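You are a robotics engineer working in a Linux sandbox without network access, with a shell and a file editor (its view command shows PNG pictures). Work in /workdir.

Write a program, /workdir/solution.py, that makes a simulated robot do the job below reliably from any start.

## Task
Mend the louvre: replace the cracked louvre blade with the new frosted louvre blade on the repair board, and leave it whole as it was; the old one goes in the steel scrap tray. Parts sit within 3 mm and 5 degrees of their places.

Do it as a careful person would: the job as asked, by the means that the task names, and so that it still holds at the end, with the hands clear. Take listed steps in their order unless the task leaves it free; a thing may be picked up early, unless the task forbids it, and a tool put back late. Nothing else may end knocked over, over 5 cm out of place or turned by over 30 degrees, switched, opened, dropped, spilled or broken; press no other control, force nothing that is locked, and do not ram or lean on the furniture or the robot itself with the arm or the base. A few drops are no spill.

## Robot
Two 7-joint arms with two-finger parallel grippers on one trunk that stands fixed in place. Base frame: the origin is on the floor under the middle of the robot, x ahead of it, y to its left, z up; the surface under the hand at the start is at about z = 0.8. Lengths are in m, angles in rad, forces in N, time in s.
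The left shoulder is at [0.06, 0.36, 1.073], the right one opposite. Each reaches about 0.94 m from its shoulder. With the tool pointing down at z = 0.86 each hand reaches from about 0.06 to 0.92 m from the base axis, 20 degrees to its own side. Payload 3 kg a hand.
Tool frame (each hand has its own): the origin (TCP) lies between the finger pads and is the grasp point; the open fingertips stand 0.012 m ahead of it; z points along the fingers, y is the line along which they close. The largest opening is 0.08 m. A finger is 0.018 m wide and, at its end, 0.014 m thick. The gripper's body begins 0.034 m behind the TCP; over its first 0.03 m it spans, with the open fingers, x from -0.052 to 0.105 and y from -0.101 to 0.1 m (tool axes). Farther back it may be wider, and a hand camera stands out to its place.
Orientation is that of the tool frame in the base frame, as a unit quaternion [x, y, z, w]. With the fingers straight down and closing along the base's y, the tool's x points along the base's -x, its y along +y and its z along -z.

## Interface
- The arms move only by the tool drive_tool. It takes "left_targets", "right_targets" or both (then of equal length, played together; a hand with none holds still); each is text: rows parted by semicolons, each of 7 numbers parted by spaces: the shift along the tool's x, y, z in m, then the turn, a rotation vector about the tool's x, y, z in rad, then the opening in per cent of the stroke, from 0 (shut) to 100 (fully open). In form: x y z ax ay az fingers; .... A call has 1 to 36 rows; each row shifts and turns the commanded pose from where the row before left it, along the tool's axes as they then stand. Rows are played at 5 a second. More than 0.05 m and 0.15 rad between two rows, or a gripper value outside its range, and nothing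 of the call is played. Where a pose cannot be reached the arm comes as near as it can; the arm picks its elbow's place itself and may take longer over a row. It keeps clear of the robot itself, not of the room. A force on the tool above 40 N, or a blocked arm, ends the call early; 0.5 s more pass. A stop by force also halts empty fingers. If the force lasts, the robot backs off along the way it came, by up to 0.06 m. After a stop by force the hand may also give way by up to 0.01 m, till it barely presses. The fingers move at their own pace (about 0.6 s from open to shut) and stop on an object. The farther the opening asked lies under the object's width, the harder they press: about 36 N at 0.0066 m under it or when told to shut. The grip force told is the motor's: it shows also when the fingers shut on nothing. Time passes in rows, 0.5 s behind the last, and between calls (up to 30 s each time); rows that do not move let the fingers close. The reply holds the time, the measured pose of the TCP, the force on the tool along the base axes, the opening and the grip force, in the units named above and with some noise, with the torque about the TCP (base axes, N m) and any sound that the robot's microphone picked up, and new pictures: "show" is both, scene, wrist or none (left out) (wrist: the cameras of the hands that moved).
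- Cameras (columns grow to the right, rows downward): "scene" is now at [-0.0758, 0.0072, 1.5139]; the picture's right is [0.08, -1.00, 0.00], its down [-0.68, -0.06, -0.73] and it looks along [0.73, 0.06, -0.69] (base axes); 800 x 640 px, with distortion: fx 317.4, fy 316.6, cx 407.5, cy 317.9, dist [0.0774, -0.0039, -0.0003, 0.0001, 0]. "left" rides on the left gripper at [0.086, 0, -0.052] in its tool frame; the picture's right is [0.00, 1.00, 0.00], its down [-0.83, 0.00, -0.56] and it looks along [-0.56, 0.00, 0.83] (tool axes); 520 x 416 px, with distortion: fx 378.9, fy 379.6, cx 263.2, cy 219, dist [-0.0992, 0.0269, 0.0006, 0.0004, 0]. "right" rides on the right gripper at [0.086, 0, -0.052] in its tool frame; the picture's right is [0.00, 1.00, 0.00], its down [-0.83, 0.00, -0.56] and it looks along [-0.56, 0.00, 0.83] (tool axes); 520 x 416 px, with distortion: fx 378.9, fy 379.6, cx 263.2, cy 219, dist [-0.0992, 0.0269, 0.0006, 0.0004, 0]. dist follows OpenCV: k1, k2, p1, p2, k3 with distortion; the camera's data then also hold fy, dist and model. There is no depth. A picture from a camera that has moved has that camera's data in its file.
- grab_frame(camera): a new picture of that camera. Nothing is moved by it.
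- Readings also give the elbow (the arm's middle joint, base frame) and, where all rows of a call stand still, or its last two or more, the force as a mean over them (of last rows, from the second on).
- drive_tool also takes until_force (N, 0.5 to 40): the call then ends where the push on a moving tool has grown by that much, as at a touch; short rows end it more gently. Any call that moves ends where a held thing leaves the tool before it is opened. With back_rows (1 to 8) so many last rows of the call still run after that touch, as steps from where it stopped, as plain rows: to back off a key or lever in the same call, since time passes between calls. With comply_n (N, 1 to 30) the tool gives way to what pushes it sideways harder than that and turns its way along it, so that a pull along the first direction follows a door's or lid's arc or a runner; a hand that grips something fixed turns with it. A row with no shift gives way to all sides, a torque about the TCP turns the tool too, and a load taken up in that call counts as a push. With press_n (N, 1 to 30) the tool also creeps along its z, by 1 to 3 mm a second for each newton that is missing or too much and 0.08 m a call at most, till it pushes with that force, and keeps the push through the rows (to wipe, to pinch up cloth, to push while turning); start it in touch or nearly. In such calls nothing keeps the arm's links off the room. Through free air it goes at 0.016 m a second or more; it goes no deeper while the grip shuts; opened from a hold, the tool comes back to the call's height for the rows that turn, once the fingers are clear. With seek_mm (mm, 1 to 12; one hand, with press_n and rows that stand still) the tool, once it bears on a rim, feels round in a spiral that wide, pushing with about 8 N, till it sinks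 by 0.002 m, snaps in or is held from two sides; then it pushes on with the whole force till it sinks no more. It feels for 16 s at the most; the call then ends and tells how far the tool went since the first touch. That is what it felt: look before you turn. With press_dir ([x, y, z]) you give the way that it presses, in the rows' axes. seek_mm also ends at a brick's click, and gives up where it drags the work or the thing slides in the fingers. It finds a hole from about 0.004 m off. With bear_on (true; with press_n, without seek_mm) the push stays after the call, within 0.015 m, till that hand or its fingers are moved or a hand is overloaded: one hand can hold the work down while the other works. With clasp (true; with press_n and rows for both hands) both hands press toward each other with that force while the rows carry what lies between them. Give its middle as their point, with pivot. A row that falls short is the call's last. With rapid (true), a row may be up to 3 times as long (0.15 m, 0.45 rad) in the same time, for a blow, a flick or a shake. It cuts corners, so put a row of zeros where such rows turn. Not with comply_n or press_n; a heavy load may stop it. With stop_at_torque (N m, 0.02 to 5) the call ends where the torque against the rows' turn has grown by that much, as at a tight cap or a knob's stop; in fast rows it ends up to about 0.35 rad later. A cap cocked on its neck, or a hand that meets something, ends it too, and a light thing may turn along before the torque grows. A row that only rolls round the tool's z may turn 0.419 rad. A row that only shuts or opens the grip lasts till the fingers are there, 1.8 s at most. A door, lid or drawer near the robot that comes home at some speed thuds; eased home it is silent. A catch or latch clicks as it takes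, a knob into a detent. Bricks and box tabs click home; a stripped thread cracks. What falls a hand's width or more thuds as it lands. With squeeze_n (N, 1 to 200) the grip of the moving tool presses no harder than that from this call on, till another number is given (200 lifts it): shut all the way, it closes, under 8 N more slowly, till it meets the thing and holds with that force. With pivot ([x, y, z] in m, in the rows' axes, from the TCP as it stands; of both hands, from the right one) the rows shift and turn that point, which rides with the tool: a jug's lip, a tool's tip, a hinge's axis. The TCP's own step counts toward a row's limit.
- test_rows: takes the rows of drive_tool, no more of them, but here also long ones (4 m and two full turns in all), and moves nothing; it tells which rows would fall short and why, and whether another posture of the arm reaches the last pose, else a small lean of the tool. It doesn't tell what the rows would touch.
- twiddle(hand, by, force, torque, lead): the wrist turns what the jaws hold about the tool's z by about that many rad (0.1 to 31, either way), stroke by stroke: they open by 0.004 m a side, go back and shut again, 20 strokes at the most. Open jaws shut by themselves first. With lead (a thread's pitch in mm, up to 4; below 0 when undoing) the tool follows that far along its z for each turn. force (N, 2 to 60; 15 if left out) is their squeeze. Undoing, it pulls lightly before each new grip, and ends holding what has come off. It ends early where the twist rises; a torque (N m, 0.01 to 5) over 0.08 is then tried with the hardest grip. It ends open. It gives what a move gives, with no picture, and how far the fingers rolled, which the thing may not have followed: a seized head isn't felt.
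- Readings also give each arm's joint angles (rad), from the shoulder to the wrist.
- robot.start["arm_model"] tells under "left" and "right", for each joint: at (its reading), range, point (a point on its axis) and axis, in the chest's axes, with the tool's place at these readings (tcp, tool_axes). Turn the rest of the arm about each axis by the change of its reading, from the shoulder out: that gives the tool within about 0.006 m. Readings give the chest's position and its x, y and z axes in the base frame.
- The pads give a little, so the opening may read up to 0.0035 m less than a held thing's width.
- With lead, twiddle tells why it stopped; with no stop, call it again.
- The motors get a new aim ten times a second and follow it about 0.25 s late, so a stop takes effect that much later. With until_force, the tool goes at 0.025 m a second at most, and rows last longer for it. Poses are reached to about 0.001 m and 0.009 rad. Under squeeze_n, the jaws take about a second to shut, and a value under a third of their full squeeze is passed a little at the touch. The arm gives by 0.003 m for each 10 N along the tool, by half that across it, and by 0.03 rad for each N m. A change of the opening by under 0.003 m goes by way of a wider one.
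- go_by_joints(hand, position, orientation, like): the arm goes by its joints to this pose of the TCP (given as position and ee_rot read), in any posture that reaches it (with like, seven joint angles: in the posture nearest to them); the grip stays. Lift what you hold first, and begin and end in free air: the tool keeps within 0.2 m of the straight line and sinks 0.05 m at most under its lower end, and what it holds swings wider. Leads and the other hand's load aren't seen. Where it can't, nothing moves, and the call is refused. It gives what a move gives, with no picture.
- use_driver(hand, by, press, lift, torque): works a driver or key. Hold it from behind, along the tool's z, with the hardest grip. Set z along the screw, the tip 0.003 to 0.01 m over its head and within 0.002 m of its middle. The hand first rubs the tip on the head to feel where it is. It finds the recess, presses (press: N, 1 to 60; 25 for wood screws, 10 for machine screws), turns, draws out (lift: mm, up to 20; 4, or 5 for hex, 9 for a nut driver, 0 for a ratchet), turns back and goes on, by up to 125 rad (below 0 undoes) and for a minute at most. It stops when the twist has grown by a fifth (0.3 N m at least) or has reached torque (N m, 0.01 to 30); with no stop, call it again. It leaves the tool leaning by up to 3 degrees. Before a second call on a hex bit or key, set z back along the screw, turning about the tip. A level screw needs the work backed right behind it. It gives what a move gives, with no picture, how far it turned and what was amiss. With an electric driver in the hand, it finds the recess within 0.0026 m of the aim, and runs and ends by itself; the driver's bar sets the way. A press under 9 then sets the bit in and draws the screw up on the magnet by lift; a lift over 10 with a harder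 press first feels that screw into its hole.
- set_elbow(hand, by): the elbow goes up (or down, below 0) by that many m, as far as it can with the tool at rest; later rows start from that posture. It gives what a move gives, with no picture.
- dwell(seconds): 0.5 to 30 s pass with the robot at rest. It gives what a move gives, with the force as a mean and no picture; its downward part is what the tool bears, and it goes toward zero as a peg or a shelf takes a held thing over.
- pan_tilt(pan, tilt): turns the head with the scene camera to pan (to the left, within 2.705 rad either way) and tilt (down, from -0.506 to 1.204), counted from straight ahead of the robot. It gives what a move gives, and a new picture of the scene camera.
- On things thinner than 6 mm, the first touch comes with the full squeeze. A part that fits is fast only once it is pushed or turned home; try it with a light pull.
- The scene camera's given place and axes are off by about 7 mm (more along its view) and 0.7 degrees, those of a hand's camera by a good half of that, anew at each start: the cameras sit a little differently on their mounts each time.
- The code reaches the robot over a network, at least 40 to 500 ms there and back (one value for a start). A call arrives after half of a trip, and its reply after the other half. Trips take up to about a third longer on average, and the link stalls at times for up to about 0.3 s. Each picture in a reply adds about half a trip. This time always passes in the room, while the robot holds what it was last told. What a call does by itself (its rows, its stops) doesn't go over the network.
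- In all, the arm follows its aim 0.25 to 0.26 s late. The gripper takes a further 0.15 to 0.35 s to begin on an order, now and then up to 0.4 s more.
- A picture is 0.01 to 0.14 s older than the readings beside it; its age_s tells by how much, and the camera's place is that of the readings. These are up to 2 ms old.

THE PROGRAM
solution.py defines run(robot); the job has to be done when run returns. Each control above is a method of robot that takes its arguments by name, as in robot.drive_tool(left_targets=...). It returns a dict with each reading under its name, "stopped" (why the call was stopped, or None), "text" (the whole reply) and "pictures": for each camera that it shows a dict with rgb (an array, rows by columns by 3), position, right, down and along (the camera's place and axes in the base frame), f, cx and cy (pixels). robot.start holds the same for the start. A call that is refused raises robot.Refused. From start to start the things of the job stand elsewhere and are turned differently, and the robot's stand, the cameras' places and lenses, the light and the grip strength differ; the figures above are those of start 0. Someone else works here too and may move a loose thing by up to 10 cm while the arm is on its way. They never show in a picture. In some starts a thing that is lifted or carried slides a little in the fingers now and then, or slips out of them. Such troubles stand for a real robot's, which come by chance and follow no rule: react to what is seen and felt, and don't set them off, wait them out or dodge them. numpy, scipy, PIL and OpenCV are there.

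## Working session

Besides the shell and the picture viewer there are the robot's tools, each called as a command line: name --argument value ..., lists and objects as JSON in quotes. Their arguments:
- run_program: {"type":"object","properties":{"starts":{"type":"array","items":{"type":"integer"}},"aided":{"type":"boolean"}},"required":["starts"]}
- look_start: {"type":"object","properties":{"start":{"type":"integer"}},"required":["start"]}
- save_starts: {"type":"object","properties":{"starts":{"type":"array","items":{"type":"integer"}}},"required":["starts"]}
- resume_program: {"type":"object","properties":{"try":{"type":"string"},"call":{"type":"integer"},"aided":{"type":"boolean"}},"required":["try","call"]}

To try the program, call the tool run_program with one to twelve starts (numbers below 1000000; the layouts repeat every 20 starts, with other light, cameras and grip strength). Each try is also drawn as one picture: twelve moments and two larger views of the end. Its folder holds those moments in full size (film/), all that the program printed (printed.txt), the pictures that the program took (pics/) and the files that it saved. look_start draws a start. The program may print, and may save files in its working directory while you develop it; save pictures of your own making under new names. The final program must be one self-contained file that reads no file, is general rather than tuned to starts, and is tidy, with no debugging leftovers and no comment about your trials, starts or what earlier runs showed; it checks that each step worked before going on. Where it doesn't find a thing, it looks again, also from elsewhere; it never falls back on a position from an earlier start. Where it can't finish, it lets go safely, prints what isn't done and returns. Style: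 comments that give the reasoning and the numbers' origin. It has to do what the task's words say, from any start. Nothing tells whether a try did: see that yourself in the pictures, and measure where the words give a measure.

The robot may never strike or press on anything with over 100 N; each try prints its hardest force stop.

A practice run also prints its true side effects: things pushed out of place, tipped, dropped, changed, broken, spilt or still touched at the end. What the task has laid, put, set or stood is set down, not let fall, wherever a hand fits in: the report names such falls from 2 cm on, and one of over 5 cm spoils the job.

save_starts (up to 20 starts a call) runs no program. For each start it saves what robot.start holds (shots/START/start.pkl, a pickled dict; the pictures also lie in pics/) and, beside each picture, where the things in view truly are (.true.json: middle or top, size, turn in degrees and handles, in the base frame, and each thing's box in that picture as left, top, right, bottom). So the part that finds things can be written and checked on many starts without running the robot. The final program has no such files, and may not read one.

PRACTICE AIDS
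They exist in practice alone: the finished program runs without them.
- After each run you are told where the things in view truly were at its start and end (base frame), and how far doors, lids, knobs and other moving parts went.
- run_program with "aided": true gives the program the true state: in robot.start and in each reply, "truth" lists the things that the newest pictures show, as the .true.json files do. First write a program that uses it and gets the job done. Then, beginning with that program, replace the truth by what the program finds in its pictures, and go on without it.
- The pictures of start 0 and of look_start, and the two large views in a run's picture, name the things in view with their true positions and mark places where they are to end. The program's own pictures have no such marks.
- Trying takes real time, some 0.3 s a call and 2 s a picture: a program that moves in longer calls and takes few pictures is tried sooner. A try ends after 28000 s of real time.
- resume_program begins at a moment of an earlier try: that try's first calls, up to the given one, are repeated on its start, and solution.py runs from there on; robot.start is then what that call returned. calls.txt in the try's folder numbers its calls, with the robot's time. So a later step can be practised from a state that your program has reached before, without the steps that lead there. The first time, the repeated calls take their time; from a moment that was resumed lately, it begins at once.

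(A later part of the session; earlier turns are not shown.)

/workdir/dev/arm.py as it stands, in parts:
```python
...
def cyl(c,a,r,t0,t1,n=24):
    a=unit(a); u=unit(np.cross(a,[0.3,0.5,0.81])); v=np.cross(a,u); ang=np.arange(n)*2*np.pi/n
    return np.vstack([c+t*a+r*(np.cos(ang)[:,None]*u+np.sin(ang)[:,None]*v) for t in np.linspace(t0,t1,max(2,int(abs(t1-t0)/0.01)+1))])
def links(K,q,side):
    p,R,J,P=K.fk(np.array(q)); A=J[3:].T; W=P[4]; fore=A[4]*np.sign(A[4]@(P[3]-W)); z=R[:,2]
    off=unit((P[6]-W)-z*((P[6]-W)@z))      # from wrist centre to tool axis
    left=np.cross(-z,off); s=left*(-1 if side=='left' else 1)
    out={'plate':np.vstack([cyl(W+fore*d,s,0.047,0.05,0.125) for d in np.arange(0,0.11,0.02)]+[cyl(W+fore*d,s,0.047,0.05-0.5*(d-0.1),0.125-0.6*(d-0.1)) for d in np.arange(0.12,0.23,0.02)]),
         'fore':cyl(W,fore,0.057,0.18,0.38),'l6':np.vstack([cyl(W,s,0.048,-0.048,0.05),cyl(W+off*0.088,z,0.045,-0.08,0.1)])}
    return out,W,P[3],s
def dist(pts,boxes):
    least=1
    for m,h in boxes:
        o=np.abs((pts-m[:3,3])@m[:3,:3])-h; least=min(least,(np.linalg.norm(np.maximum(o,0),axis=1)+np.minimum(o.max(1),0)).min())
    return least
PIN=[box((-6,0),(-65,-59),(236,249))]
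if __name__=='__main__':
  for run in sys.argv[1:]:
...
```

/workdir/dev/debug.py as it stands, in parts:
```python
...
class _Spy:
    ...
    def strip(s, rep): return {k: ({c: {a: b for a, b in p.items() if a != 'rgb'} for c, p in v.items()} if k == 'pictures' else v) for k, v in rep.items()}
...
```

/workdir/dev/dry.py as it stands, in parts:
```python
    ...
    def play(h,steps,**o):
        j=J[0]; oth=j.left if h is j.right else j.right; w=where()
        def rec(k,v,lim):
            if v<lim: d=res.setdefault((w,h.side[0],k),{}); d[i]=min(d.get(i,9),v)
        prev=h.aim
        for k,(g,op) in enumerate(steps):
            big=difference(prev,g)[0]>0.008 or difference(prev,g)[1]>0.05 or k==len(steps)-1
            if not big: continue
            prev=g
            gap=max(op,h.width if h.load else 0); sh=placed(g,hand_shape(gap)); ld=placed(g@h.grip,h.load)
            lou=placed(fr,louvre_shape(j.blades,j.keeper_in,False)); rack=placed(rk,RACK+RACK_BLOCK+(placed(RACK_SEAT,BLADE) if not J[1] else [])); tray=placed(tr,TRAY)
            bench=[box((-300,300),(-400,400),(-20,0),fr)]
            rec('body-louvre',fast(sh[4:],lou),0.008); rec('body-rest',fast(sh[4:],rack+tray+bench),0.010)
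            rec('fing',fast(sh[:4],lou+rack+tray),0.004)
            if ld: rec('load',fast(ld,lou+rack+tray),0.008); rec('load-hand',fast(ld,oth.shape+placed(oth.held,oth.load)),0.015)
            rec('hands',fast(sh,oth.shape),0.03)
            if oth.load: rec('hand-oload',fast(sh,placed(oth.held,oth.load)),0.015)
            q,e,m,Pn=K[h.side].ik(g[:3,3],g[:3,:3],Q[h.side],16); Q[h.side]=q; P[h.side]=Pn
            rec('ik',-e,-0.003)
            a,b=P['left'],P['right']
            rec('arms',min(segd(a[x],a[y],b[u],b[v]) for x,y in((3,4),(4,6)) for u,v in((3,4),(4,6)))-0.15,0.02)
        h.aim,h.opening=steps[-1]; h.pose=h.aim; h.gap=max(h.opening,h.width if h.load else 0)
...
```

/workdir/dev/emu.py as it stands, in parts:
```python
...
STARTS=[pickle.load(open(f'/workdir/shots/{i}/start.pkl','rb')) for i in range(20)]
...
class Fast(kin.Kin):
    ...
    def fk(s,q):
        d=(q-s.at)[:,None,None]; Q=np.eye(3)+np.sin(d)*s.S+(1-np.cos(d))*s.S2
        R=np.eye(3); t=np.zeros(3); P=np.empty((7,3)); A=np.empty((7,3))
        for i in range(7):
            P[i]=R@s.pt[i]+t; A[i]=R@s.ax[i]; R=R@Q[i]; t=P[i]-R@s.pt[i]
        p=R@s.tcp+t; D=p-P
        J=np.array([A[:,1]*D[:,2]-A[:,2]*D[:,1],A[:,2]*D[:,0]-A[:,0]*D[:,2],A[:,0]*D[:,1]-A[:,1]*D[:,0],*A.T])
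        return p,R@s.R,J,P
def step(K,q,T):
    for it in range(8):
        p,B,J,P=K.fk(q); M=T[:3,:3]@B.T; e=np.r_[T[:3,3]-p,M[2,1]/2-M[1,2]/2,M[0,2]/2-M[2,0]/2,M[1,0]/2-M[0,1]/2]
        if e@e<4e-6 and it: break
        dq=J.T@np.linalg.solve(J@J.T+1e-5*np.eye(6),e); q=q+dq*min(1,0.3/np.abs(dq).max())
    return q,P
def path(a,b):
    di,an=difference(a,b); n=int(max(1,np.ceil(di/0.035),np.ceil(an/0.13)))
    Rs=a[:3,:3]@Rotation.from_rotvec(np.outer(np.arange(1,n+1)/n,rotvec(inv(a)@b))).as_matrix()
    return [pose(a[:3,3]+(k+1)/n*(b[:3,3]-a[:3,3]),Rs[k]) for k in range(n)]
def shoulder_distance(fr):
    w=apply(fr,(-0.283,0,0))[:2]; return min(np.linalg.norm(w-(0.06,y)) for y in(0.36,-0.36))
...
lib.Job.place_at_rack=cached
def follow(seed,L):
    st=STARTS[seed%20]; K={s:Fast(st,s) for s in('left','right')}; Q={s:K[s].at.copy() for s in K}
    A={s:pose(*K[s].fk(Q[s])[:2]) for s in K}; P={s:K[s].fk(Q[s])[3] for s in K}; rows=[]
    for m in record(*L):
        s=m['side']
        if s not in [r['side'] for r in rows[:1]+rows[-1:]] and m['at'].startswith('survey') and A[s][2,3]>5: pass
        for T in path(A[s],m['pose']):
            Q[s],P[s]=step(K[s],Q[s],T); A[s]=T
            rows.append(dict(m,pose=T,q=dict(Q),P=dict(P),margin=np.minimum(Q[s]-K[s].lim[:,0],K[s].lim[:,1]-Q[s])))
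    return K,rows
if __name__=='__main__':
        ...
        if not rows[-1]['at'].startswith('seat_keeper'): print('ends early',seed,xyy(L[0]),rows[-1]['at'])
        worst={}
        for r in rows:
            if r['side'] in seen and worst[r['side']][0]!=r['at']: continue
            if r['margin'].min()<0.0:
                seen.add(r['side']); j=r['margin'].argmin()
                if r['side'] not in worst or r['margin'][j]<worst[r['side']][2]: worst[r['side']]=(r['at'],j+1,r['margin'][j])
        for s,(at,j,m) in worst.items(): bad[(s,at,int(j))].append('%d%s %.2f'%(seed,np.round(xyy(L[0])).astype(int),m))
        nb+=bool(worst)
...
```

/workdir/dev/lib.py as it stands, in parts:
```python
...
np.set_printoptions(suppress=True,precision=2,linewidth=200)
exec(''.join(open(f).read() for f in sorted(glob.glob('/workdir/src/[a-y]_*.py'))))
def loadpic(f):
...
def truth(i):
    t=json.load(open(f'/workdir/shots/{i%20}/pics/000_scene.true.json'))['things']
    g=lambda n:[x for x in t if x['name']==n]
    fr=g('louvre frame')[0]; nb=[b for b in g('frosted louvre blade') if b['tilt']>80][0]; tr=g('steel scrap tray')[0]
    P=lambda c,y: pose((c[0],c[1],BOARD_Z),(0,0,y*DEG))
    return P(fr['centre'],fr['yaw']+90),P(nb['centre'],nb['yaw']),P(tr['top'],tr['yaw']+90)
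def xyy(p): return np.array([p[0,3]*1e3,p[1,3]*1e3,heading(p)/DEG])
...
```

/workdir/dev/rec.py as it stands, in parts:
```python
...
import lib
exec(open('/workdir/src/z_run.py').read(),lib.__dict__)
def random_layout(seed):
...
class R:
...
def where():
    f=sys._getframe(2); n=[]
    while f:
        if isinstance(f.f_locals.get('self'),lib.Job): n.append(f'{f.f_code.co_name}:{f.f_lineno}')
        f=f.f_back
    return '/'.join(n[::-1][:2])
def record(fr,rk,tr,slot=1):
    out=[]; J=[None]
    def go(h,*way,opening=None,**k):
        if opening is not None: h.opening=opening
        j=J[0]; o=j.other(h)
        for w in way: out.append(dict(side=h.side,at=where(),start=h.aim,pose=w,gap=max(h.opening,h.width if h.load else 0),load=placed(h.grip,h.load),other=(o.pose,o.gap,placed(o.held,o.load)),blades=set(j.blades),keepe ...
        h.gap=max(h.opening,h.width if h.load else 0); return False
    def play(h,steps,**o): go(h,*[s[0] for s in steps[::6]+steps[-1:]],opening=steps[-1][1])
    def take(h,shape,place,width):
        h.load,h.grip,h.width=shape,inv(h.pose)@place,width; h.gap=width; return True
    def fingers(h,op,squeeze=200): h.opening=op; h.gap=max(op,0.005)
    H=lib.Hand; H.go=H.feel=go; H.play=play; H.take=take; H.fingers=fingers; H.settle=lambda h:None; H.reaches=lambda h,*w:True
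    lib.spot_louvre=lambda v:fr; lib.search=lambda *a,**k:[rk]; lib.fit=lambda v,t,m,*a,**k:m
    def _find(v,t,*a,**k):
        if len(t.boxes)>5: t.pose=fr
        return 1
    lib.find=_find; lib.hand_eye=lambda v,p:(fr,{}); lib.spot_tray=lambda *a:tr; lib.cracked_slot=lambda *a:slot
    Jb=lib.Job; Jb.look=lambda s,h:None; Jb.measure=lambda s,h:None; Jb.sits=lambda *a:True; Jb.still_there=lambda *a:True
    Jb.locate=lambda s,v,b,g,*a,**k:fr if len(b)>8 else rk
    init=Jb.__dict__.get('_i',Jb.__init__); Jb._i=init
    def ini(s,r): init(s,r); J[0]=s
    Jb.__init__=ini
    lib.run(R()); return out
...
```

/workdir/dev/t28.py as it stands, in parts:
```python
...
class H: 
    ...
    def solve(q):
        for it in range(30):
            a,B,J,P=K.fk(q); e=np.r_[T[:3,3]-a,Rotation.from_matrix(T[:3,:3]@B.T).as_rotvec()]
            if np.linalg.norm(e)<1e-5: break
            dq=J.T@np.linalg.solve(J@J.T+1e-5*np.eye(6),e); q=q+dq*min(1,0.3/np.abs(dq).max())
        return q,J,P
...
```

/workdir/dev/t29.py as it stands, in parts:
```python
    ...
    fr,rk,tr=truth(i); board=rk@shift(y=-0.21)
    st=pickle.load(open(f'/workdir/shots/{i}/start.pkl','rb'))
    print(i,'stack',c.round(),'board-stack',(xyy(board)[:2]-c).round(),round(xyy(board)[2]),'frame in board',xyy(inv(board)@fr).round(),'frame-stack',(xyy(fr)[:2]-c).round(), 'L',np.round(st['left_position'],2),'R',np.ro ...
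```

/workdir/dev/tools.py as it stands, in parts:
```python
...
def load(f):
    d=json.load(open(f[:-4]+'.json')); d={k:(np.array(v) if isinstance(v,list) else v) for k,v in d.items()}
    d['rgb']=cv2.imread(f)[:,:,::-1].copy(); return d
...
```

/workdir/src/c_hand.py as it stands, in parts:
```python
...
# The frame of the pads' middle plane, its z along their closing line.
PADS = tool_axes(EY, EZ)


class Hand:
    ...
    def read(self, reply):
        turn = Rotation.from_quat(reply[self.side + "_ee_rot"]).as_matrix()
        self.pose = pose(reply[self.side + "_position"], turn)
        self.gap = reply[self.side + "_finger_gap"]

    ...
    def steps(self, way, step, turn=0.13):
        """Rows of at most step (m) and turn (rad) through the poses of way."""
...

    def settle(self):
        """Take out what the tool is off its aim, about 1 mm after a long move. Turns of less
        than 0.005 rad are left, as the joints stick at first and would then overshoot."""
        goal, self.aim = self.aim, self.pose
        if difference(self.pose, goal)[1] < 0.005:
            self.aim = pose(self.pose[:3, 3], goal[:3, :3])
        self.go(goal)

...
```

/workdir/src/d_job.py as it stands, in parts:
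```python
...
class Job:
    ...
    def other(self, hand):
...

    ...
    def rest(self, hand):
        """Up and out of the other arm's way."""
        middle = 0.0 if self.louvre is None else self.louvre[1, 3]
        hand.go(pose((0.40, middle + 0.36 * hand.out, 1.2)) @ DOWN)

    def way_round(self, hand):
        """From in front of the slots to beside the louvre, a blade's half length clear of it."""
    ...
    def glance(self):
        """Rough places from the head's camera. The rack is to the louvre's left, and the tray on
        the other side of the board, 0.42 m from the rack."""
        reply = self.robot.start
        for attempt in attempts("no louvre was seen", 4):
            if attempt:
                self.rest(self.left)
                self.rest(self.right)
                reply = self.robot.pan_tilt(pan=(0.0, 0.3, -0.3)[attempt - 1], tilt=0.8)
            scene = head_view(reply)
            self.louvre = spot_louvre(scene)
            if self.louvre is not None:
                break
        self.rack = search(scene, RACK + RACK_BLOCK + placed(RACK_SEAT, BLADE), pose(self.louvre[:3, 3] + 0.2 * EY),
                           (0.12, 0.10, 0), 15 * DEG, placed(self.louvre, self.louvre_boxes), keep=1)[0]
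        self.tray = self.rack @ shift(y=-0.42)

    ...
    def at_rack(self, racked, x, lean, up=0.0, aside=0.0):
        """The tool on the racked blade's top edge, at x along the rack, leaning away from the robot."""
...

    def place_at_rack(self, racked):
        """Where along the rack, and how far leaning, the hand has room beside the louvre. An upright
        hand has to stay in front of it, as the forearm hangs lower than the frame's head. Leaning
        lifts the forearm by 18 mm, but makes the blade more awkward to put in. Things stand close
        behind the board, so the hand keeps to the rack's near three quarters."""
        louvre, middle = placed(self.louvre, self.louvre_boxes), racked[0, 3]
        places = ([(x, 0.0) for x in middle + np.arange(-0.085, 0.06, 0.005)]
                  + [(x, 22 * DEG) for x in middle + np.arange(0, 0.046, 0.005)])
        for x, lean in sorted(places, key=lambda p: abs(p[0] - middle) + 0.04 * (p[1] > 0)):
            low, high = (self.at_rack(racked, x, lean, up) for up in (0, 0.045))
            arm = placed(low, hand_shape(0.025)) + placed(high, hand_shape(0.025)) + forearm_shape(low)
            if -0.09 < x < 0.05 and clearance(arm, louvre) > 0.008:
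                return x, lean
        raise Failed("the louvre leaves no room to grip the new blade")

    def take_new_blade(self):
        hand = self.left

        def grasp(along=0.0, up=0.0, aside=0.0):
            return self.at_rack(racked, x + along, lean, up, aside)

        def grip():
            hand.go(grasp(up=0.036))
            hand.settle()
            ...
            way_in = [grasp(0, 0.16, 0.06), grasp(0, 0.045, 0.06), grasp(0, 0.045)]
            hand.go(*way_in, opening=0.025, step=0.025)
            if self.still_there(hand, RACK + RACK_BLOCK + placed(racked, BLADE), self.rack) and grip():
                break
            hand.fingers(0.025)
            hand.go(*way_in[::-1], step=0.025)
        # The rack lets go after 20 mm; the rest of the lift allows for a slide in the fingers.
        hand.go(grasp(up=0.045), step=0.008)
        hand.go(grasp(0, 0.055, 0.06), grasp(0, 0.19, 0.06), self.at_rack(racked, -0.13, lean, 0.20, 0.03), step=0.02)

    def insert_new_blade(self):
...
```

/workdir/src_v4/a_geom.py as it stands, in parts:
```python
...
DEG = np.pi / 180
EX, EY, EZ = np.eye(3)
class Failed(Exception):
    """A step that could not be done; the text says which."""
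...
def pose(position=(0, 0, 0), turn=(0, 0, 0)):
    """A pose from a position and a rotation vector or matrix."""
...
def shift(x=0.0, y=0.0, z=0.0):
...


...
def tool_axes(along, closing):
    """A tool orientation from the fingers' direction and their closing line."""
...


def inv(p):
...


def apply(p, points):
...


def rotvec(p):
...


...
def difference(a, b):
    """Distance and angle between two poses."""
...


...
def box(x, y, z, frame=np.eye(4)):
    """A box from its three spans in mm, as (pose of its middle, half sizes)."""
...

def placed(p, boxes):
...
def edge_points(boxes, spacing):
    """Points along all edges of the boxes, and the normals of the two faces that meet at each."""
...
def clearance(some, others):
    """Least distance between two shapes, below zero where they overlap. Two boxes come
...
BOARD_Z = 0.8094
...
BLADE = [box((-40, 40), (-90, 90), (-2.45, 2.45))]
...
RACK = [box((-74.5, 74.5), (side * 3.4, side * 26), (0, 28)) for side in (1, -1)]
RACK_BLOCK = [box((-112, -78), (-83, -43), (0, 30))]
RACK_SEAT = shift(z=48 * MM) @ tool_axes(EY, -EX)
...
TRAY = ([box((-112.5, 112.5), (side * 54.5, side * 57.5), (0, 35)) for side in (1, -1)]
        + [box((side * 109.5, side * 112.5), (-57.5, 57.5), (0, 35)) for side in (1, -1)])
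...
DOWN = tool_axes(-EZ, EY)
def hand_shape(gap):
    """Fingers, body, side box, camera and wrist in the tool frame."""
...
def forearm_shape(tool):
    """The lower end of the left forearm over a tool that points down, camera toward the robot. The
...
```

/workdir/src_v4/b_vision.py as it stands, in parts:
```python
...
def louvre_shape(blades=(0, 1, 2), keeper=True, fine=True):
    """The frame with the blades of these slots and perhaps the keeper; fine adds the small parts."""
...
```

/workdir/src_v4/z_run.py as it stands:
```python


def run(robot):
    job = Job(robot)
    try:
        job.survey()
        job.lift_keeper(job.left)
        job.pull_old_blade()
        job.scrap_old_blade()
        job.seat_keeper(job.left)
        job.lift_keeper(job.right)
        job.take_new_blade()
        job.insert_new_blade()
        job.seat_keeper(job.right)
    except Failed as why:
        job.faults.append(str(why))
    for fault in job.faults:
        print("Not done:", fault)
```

```bash
cd /workdir; python3 - <<'E'
p='src/d_job.py'; s=open(p).read()
s=s.replace('''        hand.go(pose((0.40, middle + 0.36 * hand.out, 1.2)) @ DOWN)
''','''        hand.go(pose((0.40, middle + 0.36 * hand.out, 1.2)) @ DOWN)
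        hand.elbow_out()
''')
s=s.replace('''        self.rest(self.left)
        views, places = [], []''','''        self.rest(self.left)
        self.rest(self.right)
        views, places = [], []''')
open(p,'w').write(s)
p='src/c_hand.py'; s=open(p).read()
s=s.replace('''    def settle(self):''','''    def elbow_out(self):
        """Swing the elbow outward, the tool staying where it is."""
        self.read(self.robot.go_by_joints(hand=self.side, position=self.aim[:3, 3].tolist(), like=ELBOW_OUT,
                                          orientation=Rotation.from_matrix(self.aim[:3, :3]).as_quat().tolist()))

    def settle(self):''')
s=s.replace('''PADS = tool_axes(EY, EZ)
''','''PADS = tool_axes(EY, EZ)
ELBOW_OUT = [0.9, -1.0, -1.0, 2.3, -0.7, 1.6, 0.0]
''')
open(p,'w').write(s)
p='dev/rec.py'; s=open(p).read()
s=s.replace("H.settle=lambda h:None;","H.settle=lambda h:None; H.elbow_out=lambda h:out[-1].update(elbow=True);")
open(p,'w').write(s)
p='dev/emu.py'; s=open(p).read()
s=s.replace("    return K,rows","""        if m.get('elbow'):
            q=np.array(LIKE[0],float)
            for _ in range(4): q,P[s]=step(K[s],q,m['pose'])
            Q[s]=q
    return K,rows""").replace("def follow(","LIKE=[eval(os.environ['LIKE']) if 'LIKE' in os.environ else lib.ELBOW_OUT]\ndef follow(")
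s=s.replace("if r['margin'].min()<0.0:","if r['margin'].min()<LIM:").replace("nb=0\n","nb=0; LIM=float(os.environ.get('LIM',0))\n")
open(p,'w').write(s)
E
cd dev; cat > t32.py <<'E'
from emu import *
K=Fast(STARTS[8],'left'); q=np.array(LIKE[0])
for _ in range(4): q,P=step(K,q,pose((.4,.41,1.2))@DOWN)
print(q,P[3])
K=Fast(STARTS[8],'right'); q=np.array(LIKE[0])
for _ in range(4): q,P=step(K,q,pose((.4,-.31,1.2))@DOWN)
print(q,P[3])
E
export OMP_NUM_THREADS=1; python3 t32.py; python3 emu.py 100 & LIKE="[1.3,-1.3,-1.2,2.3,-1.0,1.9,0.5]" python3 emu.py 100 > /tmp/b.txt; wait; echo; cat /tmp/b.txt
```

```text
[ 0.86 -0.94 -0.65  2.33 -0.51  1.63  0.4 ] [-0.05  0.56  1.31]
[ 0.96 -0.85 -0.55  2.35 -0.41  1.56  0.58] [-0.01 -0.54  1.33]
('left', 'insert_new_blade:1093', 1) 2 67[511  24 -12] -0.07; 78[545  33  -1] -0.00
('left', 'insert_new_blade:1105', 5) 1 66[588 116 -18] -0.11
('left', 'insert_new_blade:1105', 6) 2 39[589  17 -20] -0.01; 68[539  57 -17] -0.04
('left', 'insert_new_blade:1114', 5) 2 17[568 191 -17] -0.22; 96[597  95 -21] -0.10
('left', 'insert_new_blade:1114', 6) 2 7[515  58 -10] -0.05; 91[586  32 -14] -0.26
('left', 'insert_new_blade:1124', 1) 4 45[578  70  19] -0.03; 63[488 -20  -7] -0.20; 83[484 -28  17] -0.13; 89[606  75   7] -0.15
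('left', 'take_new_blade:1074', 4) 5 10[339  -6  -9] -0.09; 56[397 100   8] -0.02; 69[375  81   6] -0.11; 81[353  63   0] -0.15; 114[360  83   0] -0.15
('left', 'take_new_blade:1075/grip:1051', 4) 1 57[367  83  -6] -0.00
('left', 'take_new_blade:1075/grip:1059', 4) 1 2[422  75   3] -0.02
('right', 'pull_old_blade:939', 4) 1 54[396 -61   9] -0.00
('right', 'pull_old_blade:945', 5) 1 32[600 -50  21] -0.02
('right', 'scrap_old_blade:980', 4) 1 4[381 -36 -18] -0.02
23 of 100

('left', 'insert_new_blade:1093', 1) 4 14[490  32  25] -0.44; 24[426 -11  19] -0.61; 45[578  70  19] -0.18; 61[489  27  28] -0.50
('left', 'insert_new_blade:1096', 1) 1 63[488 -20  -7] -0.07
('left', 'insert_new_blade:1105', 1) 1 89[606  75   7] -0.01
('left', 'insert_new_blade:1114', 1) 1 93[594  93  23] -0.06
('left', 'insert_new_blade:1114', 5) 5 17[568 191 -17] -0.20; 39[589  17 -20] -0.01; 52[594 112 -12] -0.03; 66[588 116 -18] -0.13; 96[597  95 -21] -0.14
('left', 'insert_new_blade:1124', 1) 3 54[396 -61   9] -0.79; 84[531 113  13] -0.60; 105[454  24  19] -0.68
('left', 'lift_keeper:892', 1) 5 20[568 -84 -20] -0.08; 58[532 -71 -14] -0.02; 71[557 -33   3] -0.13; 73[543 -27  25] -0.23; 103[488 -74  -6] -0.11
('left', 'lift_keeper:894/approach:805', 1) 6 8[535  -1   5] -0.01; 16[528 -44 -11] -0.04; 44[479 -58 -10] -0.06; 70[560 -38  -8] -0.09; 85[557 -55 -14] -0.11; 87[542 -21   2] -0.07
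('left', 'lift_keeper:897', 1) 1 6[515 -56 -21] -0.01
('left', 'lift_keeper:905', 1) 3 65[416 -78 -15] -0.35; 102[500 -48  17] -0.27; 115[496  52  11] -0.18
('left', 'seat_keeper:914', 1) 5 13[ 381 -118  -15] -0.17; 22[502 -23  20] -0.13; 53[508 -78  22] -0.39; 75[537  11  24] -0.05; 83[484 -28  17] -0.04
('left', 'seat_keeper:916', 2) 1 42[339 140  16] -0.01
('left', 'seat_keeper:919', 1) 1 36[436 -38   0] -0.02
('left', 'seat_keeper:923', 1) 2 80[551  20   8] -0.01; 88[505 -32 -14] -0.01
('left', 'seat_keeper:933/rest:753', 3) 2 64[508  61  22] -0.03; 86[546 109  21] -0.04
('left', 'survey:862/first_look:880', 1) 4 26[583  -4  10] -0.13; 29[ 548 -102   -9] -0.11; 32[600 -50  21] -0.57; 90[556 -47   9] -0.33
('left', 'take_new_blade:1074', 4) 4 10[339  -6  -9] -0.02; 69[375  81   6] -0.05; 81[353  63   0] -0.09; 114[360  83   0] -0.09
('left', 'take_new_blade:1075/grip:1059', 4) 2 56[397 100   8] -0.04; 57[367  83  -6] -0.02
('right', 'pull_old_blade:939', 1) 1 84[531 113  13] -0.00
('right', 'pull_old_blade:943', 1) 3 11[584  21  -2] -0.14; 19[559  50   6] -0.10; 115[496  52  11] -0.06
('right', 'pull_old_blade:943', 5) 3 32[600 -50  21] -0.06; 53[508 -78  22] -0.09; 73[543 -27  25] -0.05
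('right', 'pull_old_blade:945', 1) 2 33[591  52   9] -0.04; 86[546 109  21] -0.05
('right', 'scrap_old_blade:975', 1) 2 70[560 -38  -8] -0.48; 78[545  33  -1] -0.47
('right', 'seat_keeper:916', 2) 11 4[381 -36 -18] -0.07; 10[339  -6  -9] -0.07; 13[ 381 -118  -15] -0.19; 18[363 -17 -16] -0.06; 30[395 -30  -7] -0.04; 35[344 -24   4] -0.06
('right', 'seat_keeper:923', 1) 1 101[401 181  20] -0.02
('right', 'survey:862/first_look:880', 1) 18 0[575 140  -7] -0.67; 17[568 191 -17] -1.08; 28[520 142  12] -0.25; 39[589  17 -20] -0.43; 40[512 143  -7] -0.73; 41[574  88   5] -0.14
75 of 100
```

```bash
cd /workdir/dev; python3 - <<'E'
s=open('emu.py').read()
old=s[s.index('def step('):s.index('def path(')]
new='''def step(K,q,T):
    for it in range(12):
        p,B,J,P=K.fk(q); M=T[:3,:3]@B.T; e=np.r_[T[:3,3]-p,M[2,1]/2-M[1,2]/2,M[0,2]/2-M[2,0]/2,M[1,0]/2-M[0,1]/2]
        if e@e<4e-6 and it: break
        dq=J.T@np.linalg.solve(J@J.T+1e-5*np.eye(6),e)
        stuck=((q>=K.lim[:,1]-1e-6)&(dq>0))|((q<=K.lim[:,0]+1e-6)&(dq<0))
        if stuck.any(): J=J*~stuck; dq=J.T@np.linalg.solve(J@J.T+1e-5*np.eye(6),e)
        q=np.clip(q+dq*min(1,0.3/np.abs(dq).max()),K.lim[:,0],K.lim[:,1])
    K.err=np.linalg.norm(e[:3])+0.1*np.linalg.norm(e[3:])
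    return q,P
'''
s=s.replace(old,new)
s=s.replace("            Q[s],P[s]=step(K[s],Q[s],T); A[s]=T\n","            q0=Q[s]; Q[s],P[s]=step(K[s],Q[s],T); A[s]=T\n").replace("rows.append(dict(m,pose=T,","rows.append(dict(m,pose=T,err=K[s].err,jump=np.abs(Q[s]-q0).max(),")
old=s[s.index("        worst={}"):s.index("        for s,(at,j,m)")]
new='''        worst={}
        for r in rows:
            if r['side'] in worst and worst[r['side']][0]!=r['at']: continue
            if r['err']>0.003 or (r['q'][r['side']][5]<-LIM):
                j=r['margin'].argmin(); v=r['err'] if r['err']>0.003 else r['q'][r['side']][5]
                if r['side'] not in worst or abs(v)>abs(worst[r['side']][2]): worst[r['side']]=(r['at'],j+1,v)
'''
s=s.replace(old,new).replace("os.environ.get('LIM',0)","os.environ.get('LIM',9)").replace("'%d%s %.2f'","'%d%s %.3f'")
open('emu.py','w').write(s)
E
export OMP_NUM_THREADS=1; LIM=0.3 python3 emu.py 120 & LIM=0.3 LIKE="[1.3,-1.3,-1.2,2.3,-1.0,1.9,0.5]" python3 emu.py 120 > /tmp/b.txt; wait; echo; cat /tmp/b.txt
```

```text
('left', 'insert_new_blade:1093', 6) 4 39[589  17 -20] -0.530; 67[511  24 -12] -0.372; 68[539  57 -17] -0.511; 91[586  32 -14] -0.425
('left', 'insert_new_blade:1114', 5) 4 17[568 191 -17] 0.062; 66[588 116 -18] 0.050; 96[597  95 -21] 0.043; 124[607 149 -13] 0.052
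('left', 'insert_new_blade:1114', 6) 4 7[515  58 -10] -0.429; 41[574  88   5] -0.461; 63[488 -20  -7] -0.308; 78[545  33  -1] -0.481
('left', 'take_new_blade:1074', 2) 4 69[375  81   6] 0.005; 81[353  63   0] 0.019; 114[360  83   0] 0.017; 117[355 123   8] 0.014
('left', 'take_new_blade:1075/grip:1059', 2) 2 56[397 100   8] 0.010; 120[402 112   4] 0.011
('right', 'pull_old_blade:943', 5) 1 136[ 576 -105   20] 0.012
19 of 120

('left', 'insert_new_blade:1093', 1) 6 14[490  32  25] 0.147; 22[502 -23  20] 0.236; 24[426 -11  19] 0.200; 45[578  70  19] 0.060; 61[489  27  28] 0.178; 83[484 -28  17] 0.179
('left', 'insert_new_blade:1105', 1) 1 63[488 -20  -7] 0.017
('left', 'insert_new_blade:1114', 5) 4 17[568 191 -17] 0.059; 66[588 116 -18] 0.049; 96[597  95 -21] 0.041; 124[607 149 -13] 0.067
('left', 'insert_new_blade:1124', 1) 1 54[396 -61   9] 0.010
('left', 'lift_keeper:892', 1) 2 20[568 -84 -20] 0.041; 73[543 -27  25] 0.059
('left', 'lift_keeper:894/approach:805', 1) 5 58[532 -71 -14] 0.050; 70[560 -38  -8] 0.014; 71[557 -33   3] 0.053; 85[557 -55 -14] 0.054; 103[488 -74  -6] 0.054
('left', 'seat_keeper:914', 1) 2 13[ 381 -118  -15] 0.022; 53[508 -78  22] 0.137
('left', 'survey:862/first_look:880', 1) 6 26[583  -4  10] 0.004; 29[ 548 -102   -9] 0.022; 32[600 -50  21] 0.219; 90[556 -47   9] 0.091; 132[623 -41   7] 0.076; 136[ 576 -105   20] 0.297
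('left', 'take_new_blade:1074', 2) 4 69[375  81   6] 0.005; 81[353  63   0] 0.019; 114[360  83   0] 0.017; 117[355 123   8] 0.014
('left', 'take_new_blade:1075/grip:1059', 2) 3 56[397 100   8] 0.089; 57[367  83  -6] 0.094; 120[402 112   4] 0.089
('right', 'pull_old_blade:943', 5) 1 136[ 576 -105   20] 0.013
('right', 'scrap_old_blade:975', 6) 1 32[600 -50  21] -0.576
('right', 'survey:862/first_look:880', 1) 21 0[575 140  -7] 0.260; 17[568 191 -17] 0.400; 28[520 142  12] 0.077; 39[589  17 -20] 0.146; 40[512 143  -7] 0.262; 41[574  88   5] 0.031
51 of 120
```

```bash
cd /workdir; python3 - <<'E'
p='src/d_job.py'; s=open(p).read()
old=s[s.index('    def place_at_rack(self'):s.index('    def take_new_blade(self')]
new='''    def place_at_rack(self, racked):
        """Where along the rack, and how far leaning, the hand has room beside the louvre. An upright
        hand has to stay in front of it, as the forearm hangs lower than the frame's head. Leaning
        lifts the forearm by 18 mm and takes the wrist away from the shoulder, but the blade then
        lies askew in the fingers. Things stand close behind the board, which limits x."""
        louvre, middle = placed(self.louvre, self.louvre_boxes), racked[0, 3]
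        places = [(x, lean) for x in middle + np.arange(-0.085, 0.046, 0.005) for lean in (0, 22 * DEG)]
        for x, lean in sorted(places, key=lambda p: abs(p[0] - middle) + 0.1 * p[1]):
            low, high = (self.at_rack(racked, x, lean, up) for up in (0, 0.045))
            arm = placed(low, hand_shape(0.025)) + placed(high, hand_shape(0.025)) + forearm_shape(low)
            if (-0.09 < x < 0.05 and clearance(arm, louvre) > 0.008
                    and self.left.reaches(high, low, self.at_rack(racked, x - 0.032 * (x < middle - 0.015), lean))):
                return x, lean
        raise Failed("the louvre leaves no room to grip the new blade")

'''
s=s.replace(old,new)
s=s.replace('''        hand.go(grasp(0, 0.055, 0.06), grasp(0, 0.19, 0.06), self.at_rack(racked, -0.13, lean, 0.20, 0.03), step=0.02)
''','''        hand.go(grasp(0, 0.055, 0.06), grasp(0, 0.19, 0.06), step=0.02)
        self.rest(hand)
''')
open(p,'w').write(s)
E
cd dev; cat > emu.py <<'E'
# run the job's motions on a layout without the robot, following them with the arms' least-motion rule
from lib import *
import lib, kin, os, collections
from arm import links, dist, PIN
exec(open('/workdir/src/z_run.py').read(),lib.__dict__)
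STARTS=[pickle.load(open(f'/workdir/shots/{i}/start.pkl','rb')) for i in range(20)]
def random_layout(seed):
    g=np.random.default_rng(seed); u=lambda a:g.uniform(-a,a)
    stack=np.array([g.choice([.625,.675,.725,.775,.825]),g.choice([.165,.215,.265,.315,.365])])
    board=pose((stack[0]-.247+u(.035),stack[1]-.26+u(.042),BOARD_Z),(0,0,u(7)*DEG))
    return board@pose((u(.04),.023+u(.035),0),(0,0,u(25)*DEG)),board@shift(y=.21),board@shift(y=-.21)
def layout(seed): return truth(seed) if seed<20 else random_layout(seed)
def shoulder_distance(fr):
    w=apply(fr,(-0.283,0,0))[:2]; return min(np.linalg.norm(w-(0.06,y)) for y in(0.36,-0.36))
def seeds(n,least=0.24,most=9):
    out=list(range(20)) if most>1 else []; seed=20
    while len(out)<n:
        if least<shoulder_distance(layout(seed)[0])<most: out.append(seed)
        seed+=1
    return out
def skew(a): return np.array([[0,-a[2],a[1]],[a[2],0,-a[0]],[-a[1],a[0],0]])
class Fast(kin.Kin):
    def __init__(s,*a): super().__init__(*a); s.S=np.array([skew(x) for x in s.ax]); s.S2=s.S@s.S
    def fk(s,q):
        d=(q-s.at)[:,None,None]; Q=np.eye(3)+np.sin(d)*s.S+(1-np.cos(d))*s.S2
        R=np.eye(3); t=np.zeros(3); P=np.empty((7,3)); A=np.empty((7,3))
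        for i in range(7):
            P[i]=R@s.pt[i]+t; A[i]=R@s.ax[i]; R=R@Q[i]; t=P[i]-R@s.pt[i]
        p=R@s.tcp+t; D=p-P
        J=np.array([A[:,1]*D[:,2]-A[:,2]*D[:,1],A[:,2]*D[:,0]-A[:,0]*D[:,2],A[:,0]*D[:,1]-A[:,1]*D[:,0],*A.T])
        return p,R@s.R,J,P
def step(K,q,T):
    for it in range(12):
        p,B,J,P=K.fk(q); M=T[:3,:3]@B.T; e=np.r_[T[:3,3]-p,M[2,1]/2-M[1,2]/2,M[0,2]/2-M[2,0]/2,M[1,0]/2-M[0,1]/2]
        if e@e<4e-6 and it: break
        dq=J.T@np.linalg.solve(J@J.T+1e-5*np.eye(6),e)
        stuck=((q>=K.lim[:,1]-1e-6)&(dq>0))|((q<=K.lim[:,0]+1e-6)&(dq<0))
        if stuck.any(): J=J*~stuck; dq=J.T@np.linalg.solve(J@J.T+1e-5*np.eye(6),e)
        q=np.clip(q+dq*min(1,0.3/np.abs(dq).max()),K.lim[:,0],K.lim[:,1])
    K.err=np.linalg.norm(e[:3])+0.1*np.linalg.norm(e[3:])
    return q,P
def path(a,b):
    di,an=difference(a,b); n=int(max(1,np.ceil(di/0.035),np.ceil(an/0.13)))
    Rs=a[:3,:3]@Rotation.from_rotvec(np.outer(np.arange(1,n+1)/n,rotvec(inv(a)@b))).as_matrix()
    return [pose(a[:3,3]+(k+1)/n*(b[:3,3]-a[:3,3]),Rs[k]) for k in range(n)]
def where():
    f=sys._getframe(2); n=[]
    while f:
        if isinstance(f.f_locals.get('self'),lib.Job): n.append(f'{f.f_code.co_name}:{f.f_lineno}')
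        f=f.f_back
    return '/'.join(n[::-1][:2])
LIKE=eval(os.environ['LIKE']) if 'LIKE' in os.environ else lib.ELBOW_OUT
_clear=lib.clearance
CACHE=pickle.load(open('clearcache.pkl','rb')) if os.path.exists('clearcache.pkl') else {}
def cached(a,b):
    k=hash(np.round([np.r_[m[:3].ravel(),h] for m,h in a+b[:1]],4).tobytes().hex()[:0]) , float(np.round([np.r_[m[:3].ravel(),h] for m,h in a+b[:1]],4).ravel()@np.sqrt(np.arange(15*(len(a)+1))+1.))
    k=round(k[1],6)
    if k not in CACHE: CACHE[k]=_clear(a,b)
    return CACHE[k]
lib.clearance=cached
def follow(seed,slot=1):
    fr,rk,tr=layout(seed); st=STARTS[seed%20]; K={s:Fast(st,s) for s in('left','right')}; Q={s:K[s].at.copy() for s in K}
    P={s:K[s].fk(Q[s])[3] for s in K}; rows=[]; J=[None]; notes=[]
    class R:
        class Refused(Exception): pass
        start=st
    def go(h,*way,opening=None,**k):
        if opening is not None: h.opening=opening
        j=J[0]; o=j.other(h); s=h.side; at=where()
        for w in way:
            ps=path(h.aim,w)
            for T in ps:
                q0=Q[s]; Q[s],P[s]=step(K[s],Q[s],T)
                rows.append(dict(side=s,at=at,pose=T,way=T is ps[-1],gap=max(h.opening,h.width if h.load else 0),load=placed(h.grip,h.load),other=(o.pose,o.gap,placed(o.held,o.load)),blades=set(j.blades),keeper=j.keeper_in,
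                                 err=K[s].err,jump=np.abs(Q[s]-q0).max(),q=dict(Q),P=dict(P),margin=np.minimum(Q[s]-K[s].lim[:,0],K[s].lim[:,1]-Q[s])))
            h.aim=h.pose=w
        h.gap=max(h.opening,h.width if h.load else 0); return False
    def reaches(h,*way):
        q=Q[h.side]
        for a,b in zip([h.aim,*way],way):
            for T in path(a,b):
                q,_=step(K[h.side],q,T)
                if K[h.side].err>0.003: notes.append('no '+where()); return False
        return True
    def elbow(h):
        q=np.array(LIKE,float)
        for _ in range(4): q,P[h.side]=step(K[h.side],q,h.aim)
        rows[-1]['swing']=np.abs(q-Q[h.side]).max(); rows[-1]['q1']=q; Q[h.side]=q
    def play(h,steps,**o): go(h,*[s[0] for s in steps[::6]+steps[-1:]],opening=steps[-1][1])
    def take(h,shape,place,width):
        h.load,h.grip,h.width=shape,inv(h.pose)@place,width; h.gap=width; return True
    def fingers(h,op,squeeze=200): h.opening=op; h.gap=max(op,0.005)
    H=lib.Hand; H.go=H.feel=go; H.play=play; H.take=take; H.fingers=fingers; H.settle=lambda h:None; H.reaches=reaches; H.elbow_out=elbow
    lib.spot_louvre=lambda v:fr; lib.search=lambda *a,**k:[rk]; lib.fit=lambda v,t,m,*a,**k:m; lib.head_view=lambda r:None
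    def _find(v,t,*a,**k):
        if len(t.boxes)>5: t.pose=fr
        return 1
    lib.find=_find; lib.hand_eye=lambda v,p:(fr,{}); lib.spot_tray=lambda *a:tr; lib.cracked_slot=lambda *a:slot
    Jb=lib.Job; Jb.look=lambda s,h:None; Jb.measure=lambda s,h:None; Jb.sits=lambda *a:True; Jb.still_there=lambda *a:True
    Jb.locate=lambda s,v,b,g,*a,**k:fr if len(b)>8 else rk
    init=Jb.__dict__.get('_i',Jb.__init__); Jb._i=init
    def ini(s,r): init(s,r); J[0]=s
    Jb.__init__=ini
    pl=Jb.__dict__.get('_p',Jb.place_at_rack); Jb._p=pl
    def place(s,r): x=pl(s,r); notes.append(('rack',round(x[0]*1e3),round(x[1]/DEG))); return x
    Jb.place_at_rack=place
    lib.run(R()); return K,rows,notes
def name(seed): return '%d%s'%(seed,str(np.round(xyy(layout(seed)[0])).astype(int).tolist()).replace(' ',''))
if __name__=='__main__':
    bad=collections.defaultdict(list); N=int(sys.argv[1]); nb=0; LIM=float(os.environ.get('LIM',0.3)); racks=[]
    for seed in seeds(N,*map(float,sys.argv[2:])):
        K,rows,notes=follow(seed); racks+=[(seed,*n[1:]) for n in notes if n[0]=='rack' and n[2]]
        if not rows[-1]['at'].startswith('seat_keeper'): print('ends early',name(seed),xyy(inv(layout(seed)[1])@layout(seed)[0]),rows[-1]['at'])
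        worst={}
        for r in rows:
            if r['side'] in worst and worst[r['side']][0]!=r['at']: continue
            if r['err']>0.003 or (r['q'][r['side']][5]<-LIM):
                j=r['margin'].argmin(); v=r['err'] if r['err']>0.003 else r['q'][r['side']][5]
                if r['side'] not in worst or abs(v)>abs(worst[r['side']][2]): worst[r['side']]=(r['at'],j+1,v)
        for s,(at,j,m) in worst.items(): bad[(s,at,int(j))].append('%s %.3f'%(name(seed),m))
        nb+=bool(worst)
    for k,v in sorted(bad.items()): print(k,len(v),'; '.join(v[:6]))
    print(nb,'of',N,'; leaning:',racks); pickle.dump(CACHE,open('clearcache.pkl','wb'))
E
export OMP_NUM_THREADS=1; time python3 emu.py 120
```

```text
Not done: the louvre leaves no room to grip the new blade
ends early 69[375,81,6] [  -1.87 -164.83    2.23] take_new_blade:1068
Not done: the louvre leaves no room to grip the new blade
ends early 81[353,63,0] [  -4.44 -186.79   -1.73] take_new_blade:1068
Not done: the louvre leaves no room to grip the new blade
ends early 120[402,112,4] [   6.22 -182.62    2.16] take_new_blade:1068
0 of 120 ; leaning: [(7, 35, 22), (14, 20, 22), (15, 15, 22), (22, 35, 22), (24, 35, 22), (28, 0, 22), (32, 45, 22), (37, 5, 22), (42, 10, 22), (45, 35, 22), (53, 0, 22), (54, 10, 22), (55, 40, 22), (56, 45, 22), (57, 40, 22), (61, 25, 22), (63, 20, 22), (76, 15, 22), (77, 20, 22), (83, 10, 22), (84, 25, 22), (86, 15, 22), (89, 40, 22), (94, 30, 22), (101, 20, 22), (104, 30, 22), (105, 10, 22), (112, 0, 22), (114, -85, 22), (115, 0, 22), (117, 40, 22), (123, 5, 22), (125, 5, 22), (128, 0, 22), (131, 0, 22), (134, 20, 22), (135, 0, 22)]
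real	3m45.755s
user	3m43.175s
sys	0m0.191s
```

```bash
cd /workdir; sed -i 's/np.arange(-0.085, 0.046, 0.005) for lean/np.arange(-0.085, 0.066, 0.005) for lean/; s/if (-0.09 < x < 0.05 and clearance/if (-0.09 < x < 0.07 and clearance/' src/d_job.py; cd dev; cat > clr.py <<'E'
# clearances along the emulated motions
from emu import *
from scipy.spatial import cKDTree
from arm import cyl
_U={}
def UNIT(h):
    k=tuple(np.round(h,4))
    if k not in _U: _U[k]=edge_points([(np.eye(4),h)],0.008)[0]
    return _U[k]
def pts(boxes): return np.vstack([apply(m,UNIT(h)) for m,h in boxes if len(UNIT(h))])
def fast(some,others):
    if not(some and others): return 1
    ca,cb=np.array([m[:3,3] for m,_ in some]),np.array([m[:3,3] for m,_ in others]); ra,rb=np.array([np.linalg.norm(h) for _,h in some]),np.array([np.linalg.norm(h) for _,h in others])
    near=np.linalg.norm(ca[:,None]-cb,axis=2)<ra[:,None]+rb+0.02
    if not near.any(): return 1
    A=[b for b,k in zip(some,near.any(1)) if k]; B=[b for b,k in zip(others,near.any(0)) if k]
    return min(dist(pts(A),B),dist(pts(B),A))
def cloud(K,q,s,P):
    L,*_=links(K,q,s); u=P[3]-P[1]
    return np.vstack([*L.values()]),cyl(P[1],u,0.065,0,np.linalg.norm(u)+0.05,10)
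def check(seed,res):
    fr,rk,tr=layout(seed); K,rows,notes=follow(seed); last={}; C={}
    stack=[box((162,262),(-60,150),(-10,167),rk)]; bench=[box((-400,400),(-600,600),(-30,0),fr)]; got=False
    def rec(r,k,v,lim):
        if v<lim: d=res.setdefault((r['at'],r['side'][0],k),{}); d[seed]=min(d.get(seed,9),v)
    for r in rows:
        s=r['side']; o='left' if s=='right' else 'right'; g=r['pose']
        if s in last and not r['way'] and difference(last[s],g)[0]<0.03 and difference(last[s],g)[1]<0.15: continue
        last[s]=g; got|=s=='left' and len(r['load'])==1
        sh=placed(g,hand_shape(r['gap'])); ld=placed(g,r['load']); op,og,ol=r['other']; osh=placed(op,hand_shape(og))
        lou=placed(fr,louvre_shape(r['blades'],r['keeper'],False)+PIN); rack=placed(rk,RACK+RACK_BLOCK+([] if got else placed(RACK_SEAT,BLADE))); tray=placed(tr,TRAY)
        rec(r,'body-louvre',fast(sh[4:],lou),0.008); rec(r,'body-rest',fast(sh[4:],rack+tray+stack),0.010); rec(r,'body-bench',pts(sh[4:])[:,2].min()-BOARD_Z,0.02)
        rec(r,'fing',fast(sh[:4],lou+rack+tray),0.004)
        rec(r,'load',fast(ld,lou+rack+tray+stack),0.012); rec(r,'load-hand',fast(ld,osh+ol),0.02); rec(r,'hand-oload',fast(sh,ol),0.02)
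        for k in (s,o):
            if k not in C or C[k][0] is not r['q'][k]:
                f,u=cloud(K[k],r['q'][k],k,r['P'][k]); allp=np.vstack([f,u,pts(sh if k==s else osh)]); C[k]=(r['q'][k],f,allp,cKDTree(allp))
        rec(r,'arm-things',dist(C[s][1],lou+stack+ol),0.012); rec(r,'arm-bench',C[s][1][:,2].min()-BOARD_Z,0.05)
        if ld: rec(r,'load-arm',dist(C[o][2],ld),0.02)
        rec(r,'arms',C[o][3].query(C[s][2][::2],distance_upper_bound=0.06)[0].min(),0.05)
        if 'swing' in r: rec(r,'swing',-r['swing'],-1.3)
        rec(r,'jump',-r['jump'],-0.6)
if __name__=='__main__':
    res={}; S=seeds(int(sys.argv[2]))[int(sys.argv[1]):]
    for seed in S: check(seed,res)
    src=''.join(open(f).read() for f in sorted(glob.glob('/workdir/src/[a-y]_*.py'))).split('\n')
    for k,d in sorted(res.items(),key=lambda r:int(r[0][0].split('/')[0].split(':')[1])):
        v=np.array(list(d.values()))
        if np.ptp(v)<0.003 and len(d)>0.8*len(S): print(*k,'all',round(v.min()*1e3)); continue
        print(*k,len(d),{i:round(v*1e3) for i,v in sorted(d.items(),key=lambda x:x[1])[:7]},'|',src[int(k[0].split('/')[0].split(':')[1])-1].strip()[:40])
E
export OMP_NUM_THREADS=1; time (python3 clr.py 0 20 & python3 clr.py 20 70 > /tmp/b.txt; wait); echo; cat /tmp/b.txt
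```

```text
survey:865 r arms 1 {17: 49} | hand.go(self.louvre @ shift(-0.13, 0.04 
lift_keeper:897 l body-louvre all 4
lift_keeper:897 r body-louvre all 4
lift_keeper:904 l load all 2
lift_keeper:904 r load all 2
lift_keeper:905 l load all 2
lift_keeper:905 r load all 2
seat_keeper:916 r arms all 46
seat_keeper:916 l arms all 45
seat_keeper:919 l load all 3
seat_keeper:919 r load all 3
seat_keeper:921 l load all 2
seat_keeper:921 r load all 2
seat_keeper:923 l load all -3
seat_keeper:923 r load all -3
seat_keeper:928 l arms all 46
seat_keeper:928 r arms all 46
seat_keeper:932/rest:753 r arms 1 {14: 47} | self.rest(other)
pull_old_blade:945 r body-louvre all 5
pull_old_blade:950 r body-louvre all 6
pull_old_blade:950 r fing all -3
pull_old_blade:956 r load all 1
scrap_old_blade:975 r load 6 {6: 5, 13: 7, 7: 9, 9: 10, 10: 11, 17: 11} | hand.go(*self.way_round(hand), self.tray
scrap_old_blade:981 r load all 3
scrap_old_blade:988 r fing all -3
scrap_old_blade:995/rest:753 r swing 2 {7: -1999, 0: -1975} | self.rest(hand)
take_new_blade:1075/grip:1059 l fing 15 {1: -2, 5: -2, 9: -2, 2: -2, 0: -2, 4: -2, 18: -2} | if self.still_there(hand, RACK + RACK_BL
take_new_blade:1075/grip:1051 l body-rest 3 {14: 6, 15: 6, 7: 9} | if self.still_there(hand, RACK + RACK_BL
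take_new_blade:1075/grip:1051 l arm-things 1 {14: 12} | if self.still_there(hand, RACK + RACK_BL
take_new_blade:1082/rest:753 l swing 1 {7: -1924} | self.rest(hand)
insert_new_blade:1094 l load 1 {15: 4} | hand.go(*way, holding(0.11), holding(0.1
insert_new_blade:1097 l load all 8
insert_new_blade:1099 l load all 6
insert_new_blade:1106 l load all 1
insert_new_blade:1106 l body-louvre all 6
insert_new_blade:1115 l body-louvre all 5

survey:862/first_look:880 r arms 4 {39: 34, 59: 39, 66: 44, 20: 47} | view, found = self.first_look(hand, plac
survey:862/first_look:880 l arms 4 {32: 23, 73: 40, 45: 44, 75: 47} | view, found = self.first_look(hand, plac
survey:865 r arms 4 {59: 29, 39: 33, 20: 36, 66: 40} | hand.go(self.louvre @ shift(-0.13, 0.04 
survey:865 l arms 5 {73: 26, 32: 31, 75: 34, 45: 37, 61: 41} | hand.go(self.louvre @ shift(-0.13, 0.04 
lift_keeper:897 l body-louvre all 4
lift_keeper:897 r body-louvre all 4
lift_keeper:904 l load all 2
lift_keeper:904 r load all 2
lift_keeper:905 l load all 2
lift_keeper:905 r load all 2
seat_keeper:916 r arms 50 {73: 43, 32: 44, 61: 44, 75: 45, 45: 46, 53: 47, 64: 47} | other.go(self.louvre @ looking(eye, (-0.
seat_keeper:916 l arms all 45
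seat_keeper:919 l load all 3
seat_keeper:919 r load all 3
seat_keeper:919 r arms 4 {32: 28, 73: 45, 75: 48, 45: 49} | hand.go(holding(0.001, SOCKET_DEPTH + 0.
seat_keeper:921 l load all 2
seat_keeper:921 r load all 2
seat_keeper:921 r arms 4 {32: 26, 73: 43, 75: 47, 45: 48} | hand.go(holding(0, SOCKET_DEPTH + 0.005)
seat_keeper:923 l load all -3
seat_keeper:923 r load all -3
seat_keeper:923 r arms 5 {32: 19, 73: 36, 75: 40, 45: 42, 61: 49} | hand.feel(holding(0, -0.003), step=2 * M
seat_keeper:928 l arms all 46
seat_keeper:928 r arms 50 {32: 30, 29: 46, 42: 46, 53: 46, 66: 46, 41: 46, 20: 46} | hand.go(shift(z=0.06) @ hand.aim, step=0
seat_keeper:932/rest:753 r arms 8 {73: 45, 32: 46, 75: 46, 61: 46, 45: 47, 53: 48, 64: 48} | self.rest(other)
pull_old_blade:945 r body-louvre all 5
pull_old_blade:945 r jump 1 {32: -709} | if hand.feel(self.seat @ at_blade(hand, 
pull_old_blade:950 r body-louvre all 6
pull_old_blade:950 r fing all -3
pull_old_blade:956 r load all 1
scrap_old_blade:975 r load 8 {59: 1, 50: 2, 20: 2, 44: 7, 29: 10, 66: 10, 63: 11} | hand.go(*self.way_round(hand), self.tray
scrap_old_blade:980 r jump 1 {28: -608} | hand.go(shift(z=0.08) @ touch @ shift(z=
scrap_old_blade:981 r load all 3
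scrap_old_blade:988 r fing all -3
scrap_old_blade:995/rest:753 r swing 11 {52: -2046, 41: -2040, 72: -2023, 33: -2002, 28: -1989, 55: -1985, 78: -1980} | self.rest(hand)
take_new_blade:1074 l jump 1 {63: -628} | hand.go(*way_in, opening=0.025, step=0.0
take_new_blade:1075/grip:1051 l body-rest 17 {63: 6, 77: 6, 61: 6, 37: 6, 76: 6, 28: 6, 54: 6} | if self.still_there(hand, RACK + RACK_BL
take_new_blade:1075/grip:1059 l fing 23 {50: -2, 33: -2, 51: -2, 40: -2, 66: -2, 72: -2, 43: -2} | if self.still_there(hand, RACK + RACK_BL
take_new_blade:1075/grip:1051 l arm-things 3 {63: 9, 71: 11, 32: 12} | if self.still_there(hand, RACK + RACK_BL
take_new_blade:1082/rest:753 l swing 9 {78: -2101, 67: -2069, 68: -2068, 80: -2056, 39: -2020, 41: -2006, 32: -1996} | self.rest(hand)
take_new_blade:1082/rest:753 l jump 1 {55: -607} | self.rest(hand)
insert_new_blade:1094 l load 3 {37: -1, 42: 3, 77: 8} | hand.go(*way, holding(0.11), holding(0.1
insert_new_blade:1097 l load all 8
insert_new_blade:1099 l load all 6
insert_new_blade:1106 l load all 1
insert_new_blade:1106 l body-louvre all 6
insert_new_blade:1115 l body-louvre all 5
real	6m20.285s
user	8m23.066s
sys	0m0.583s
```

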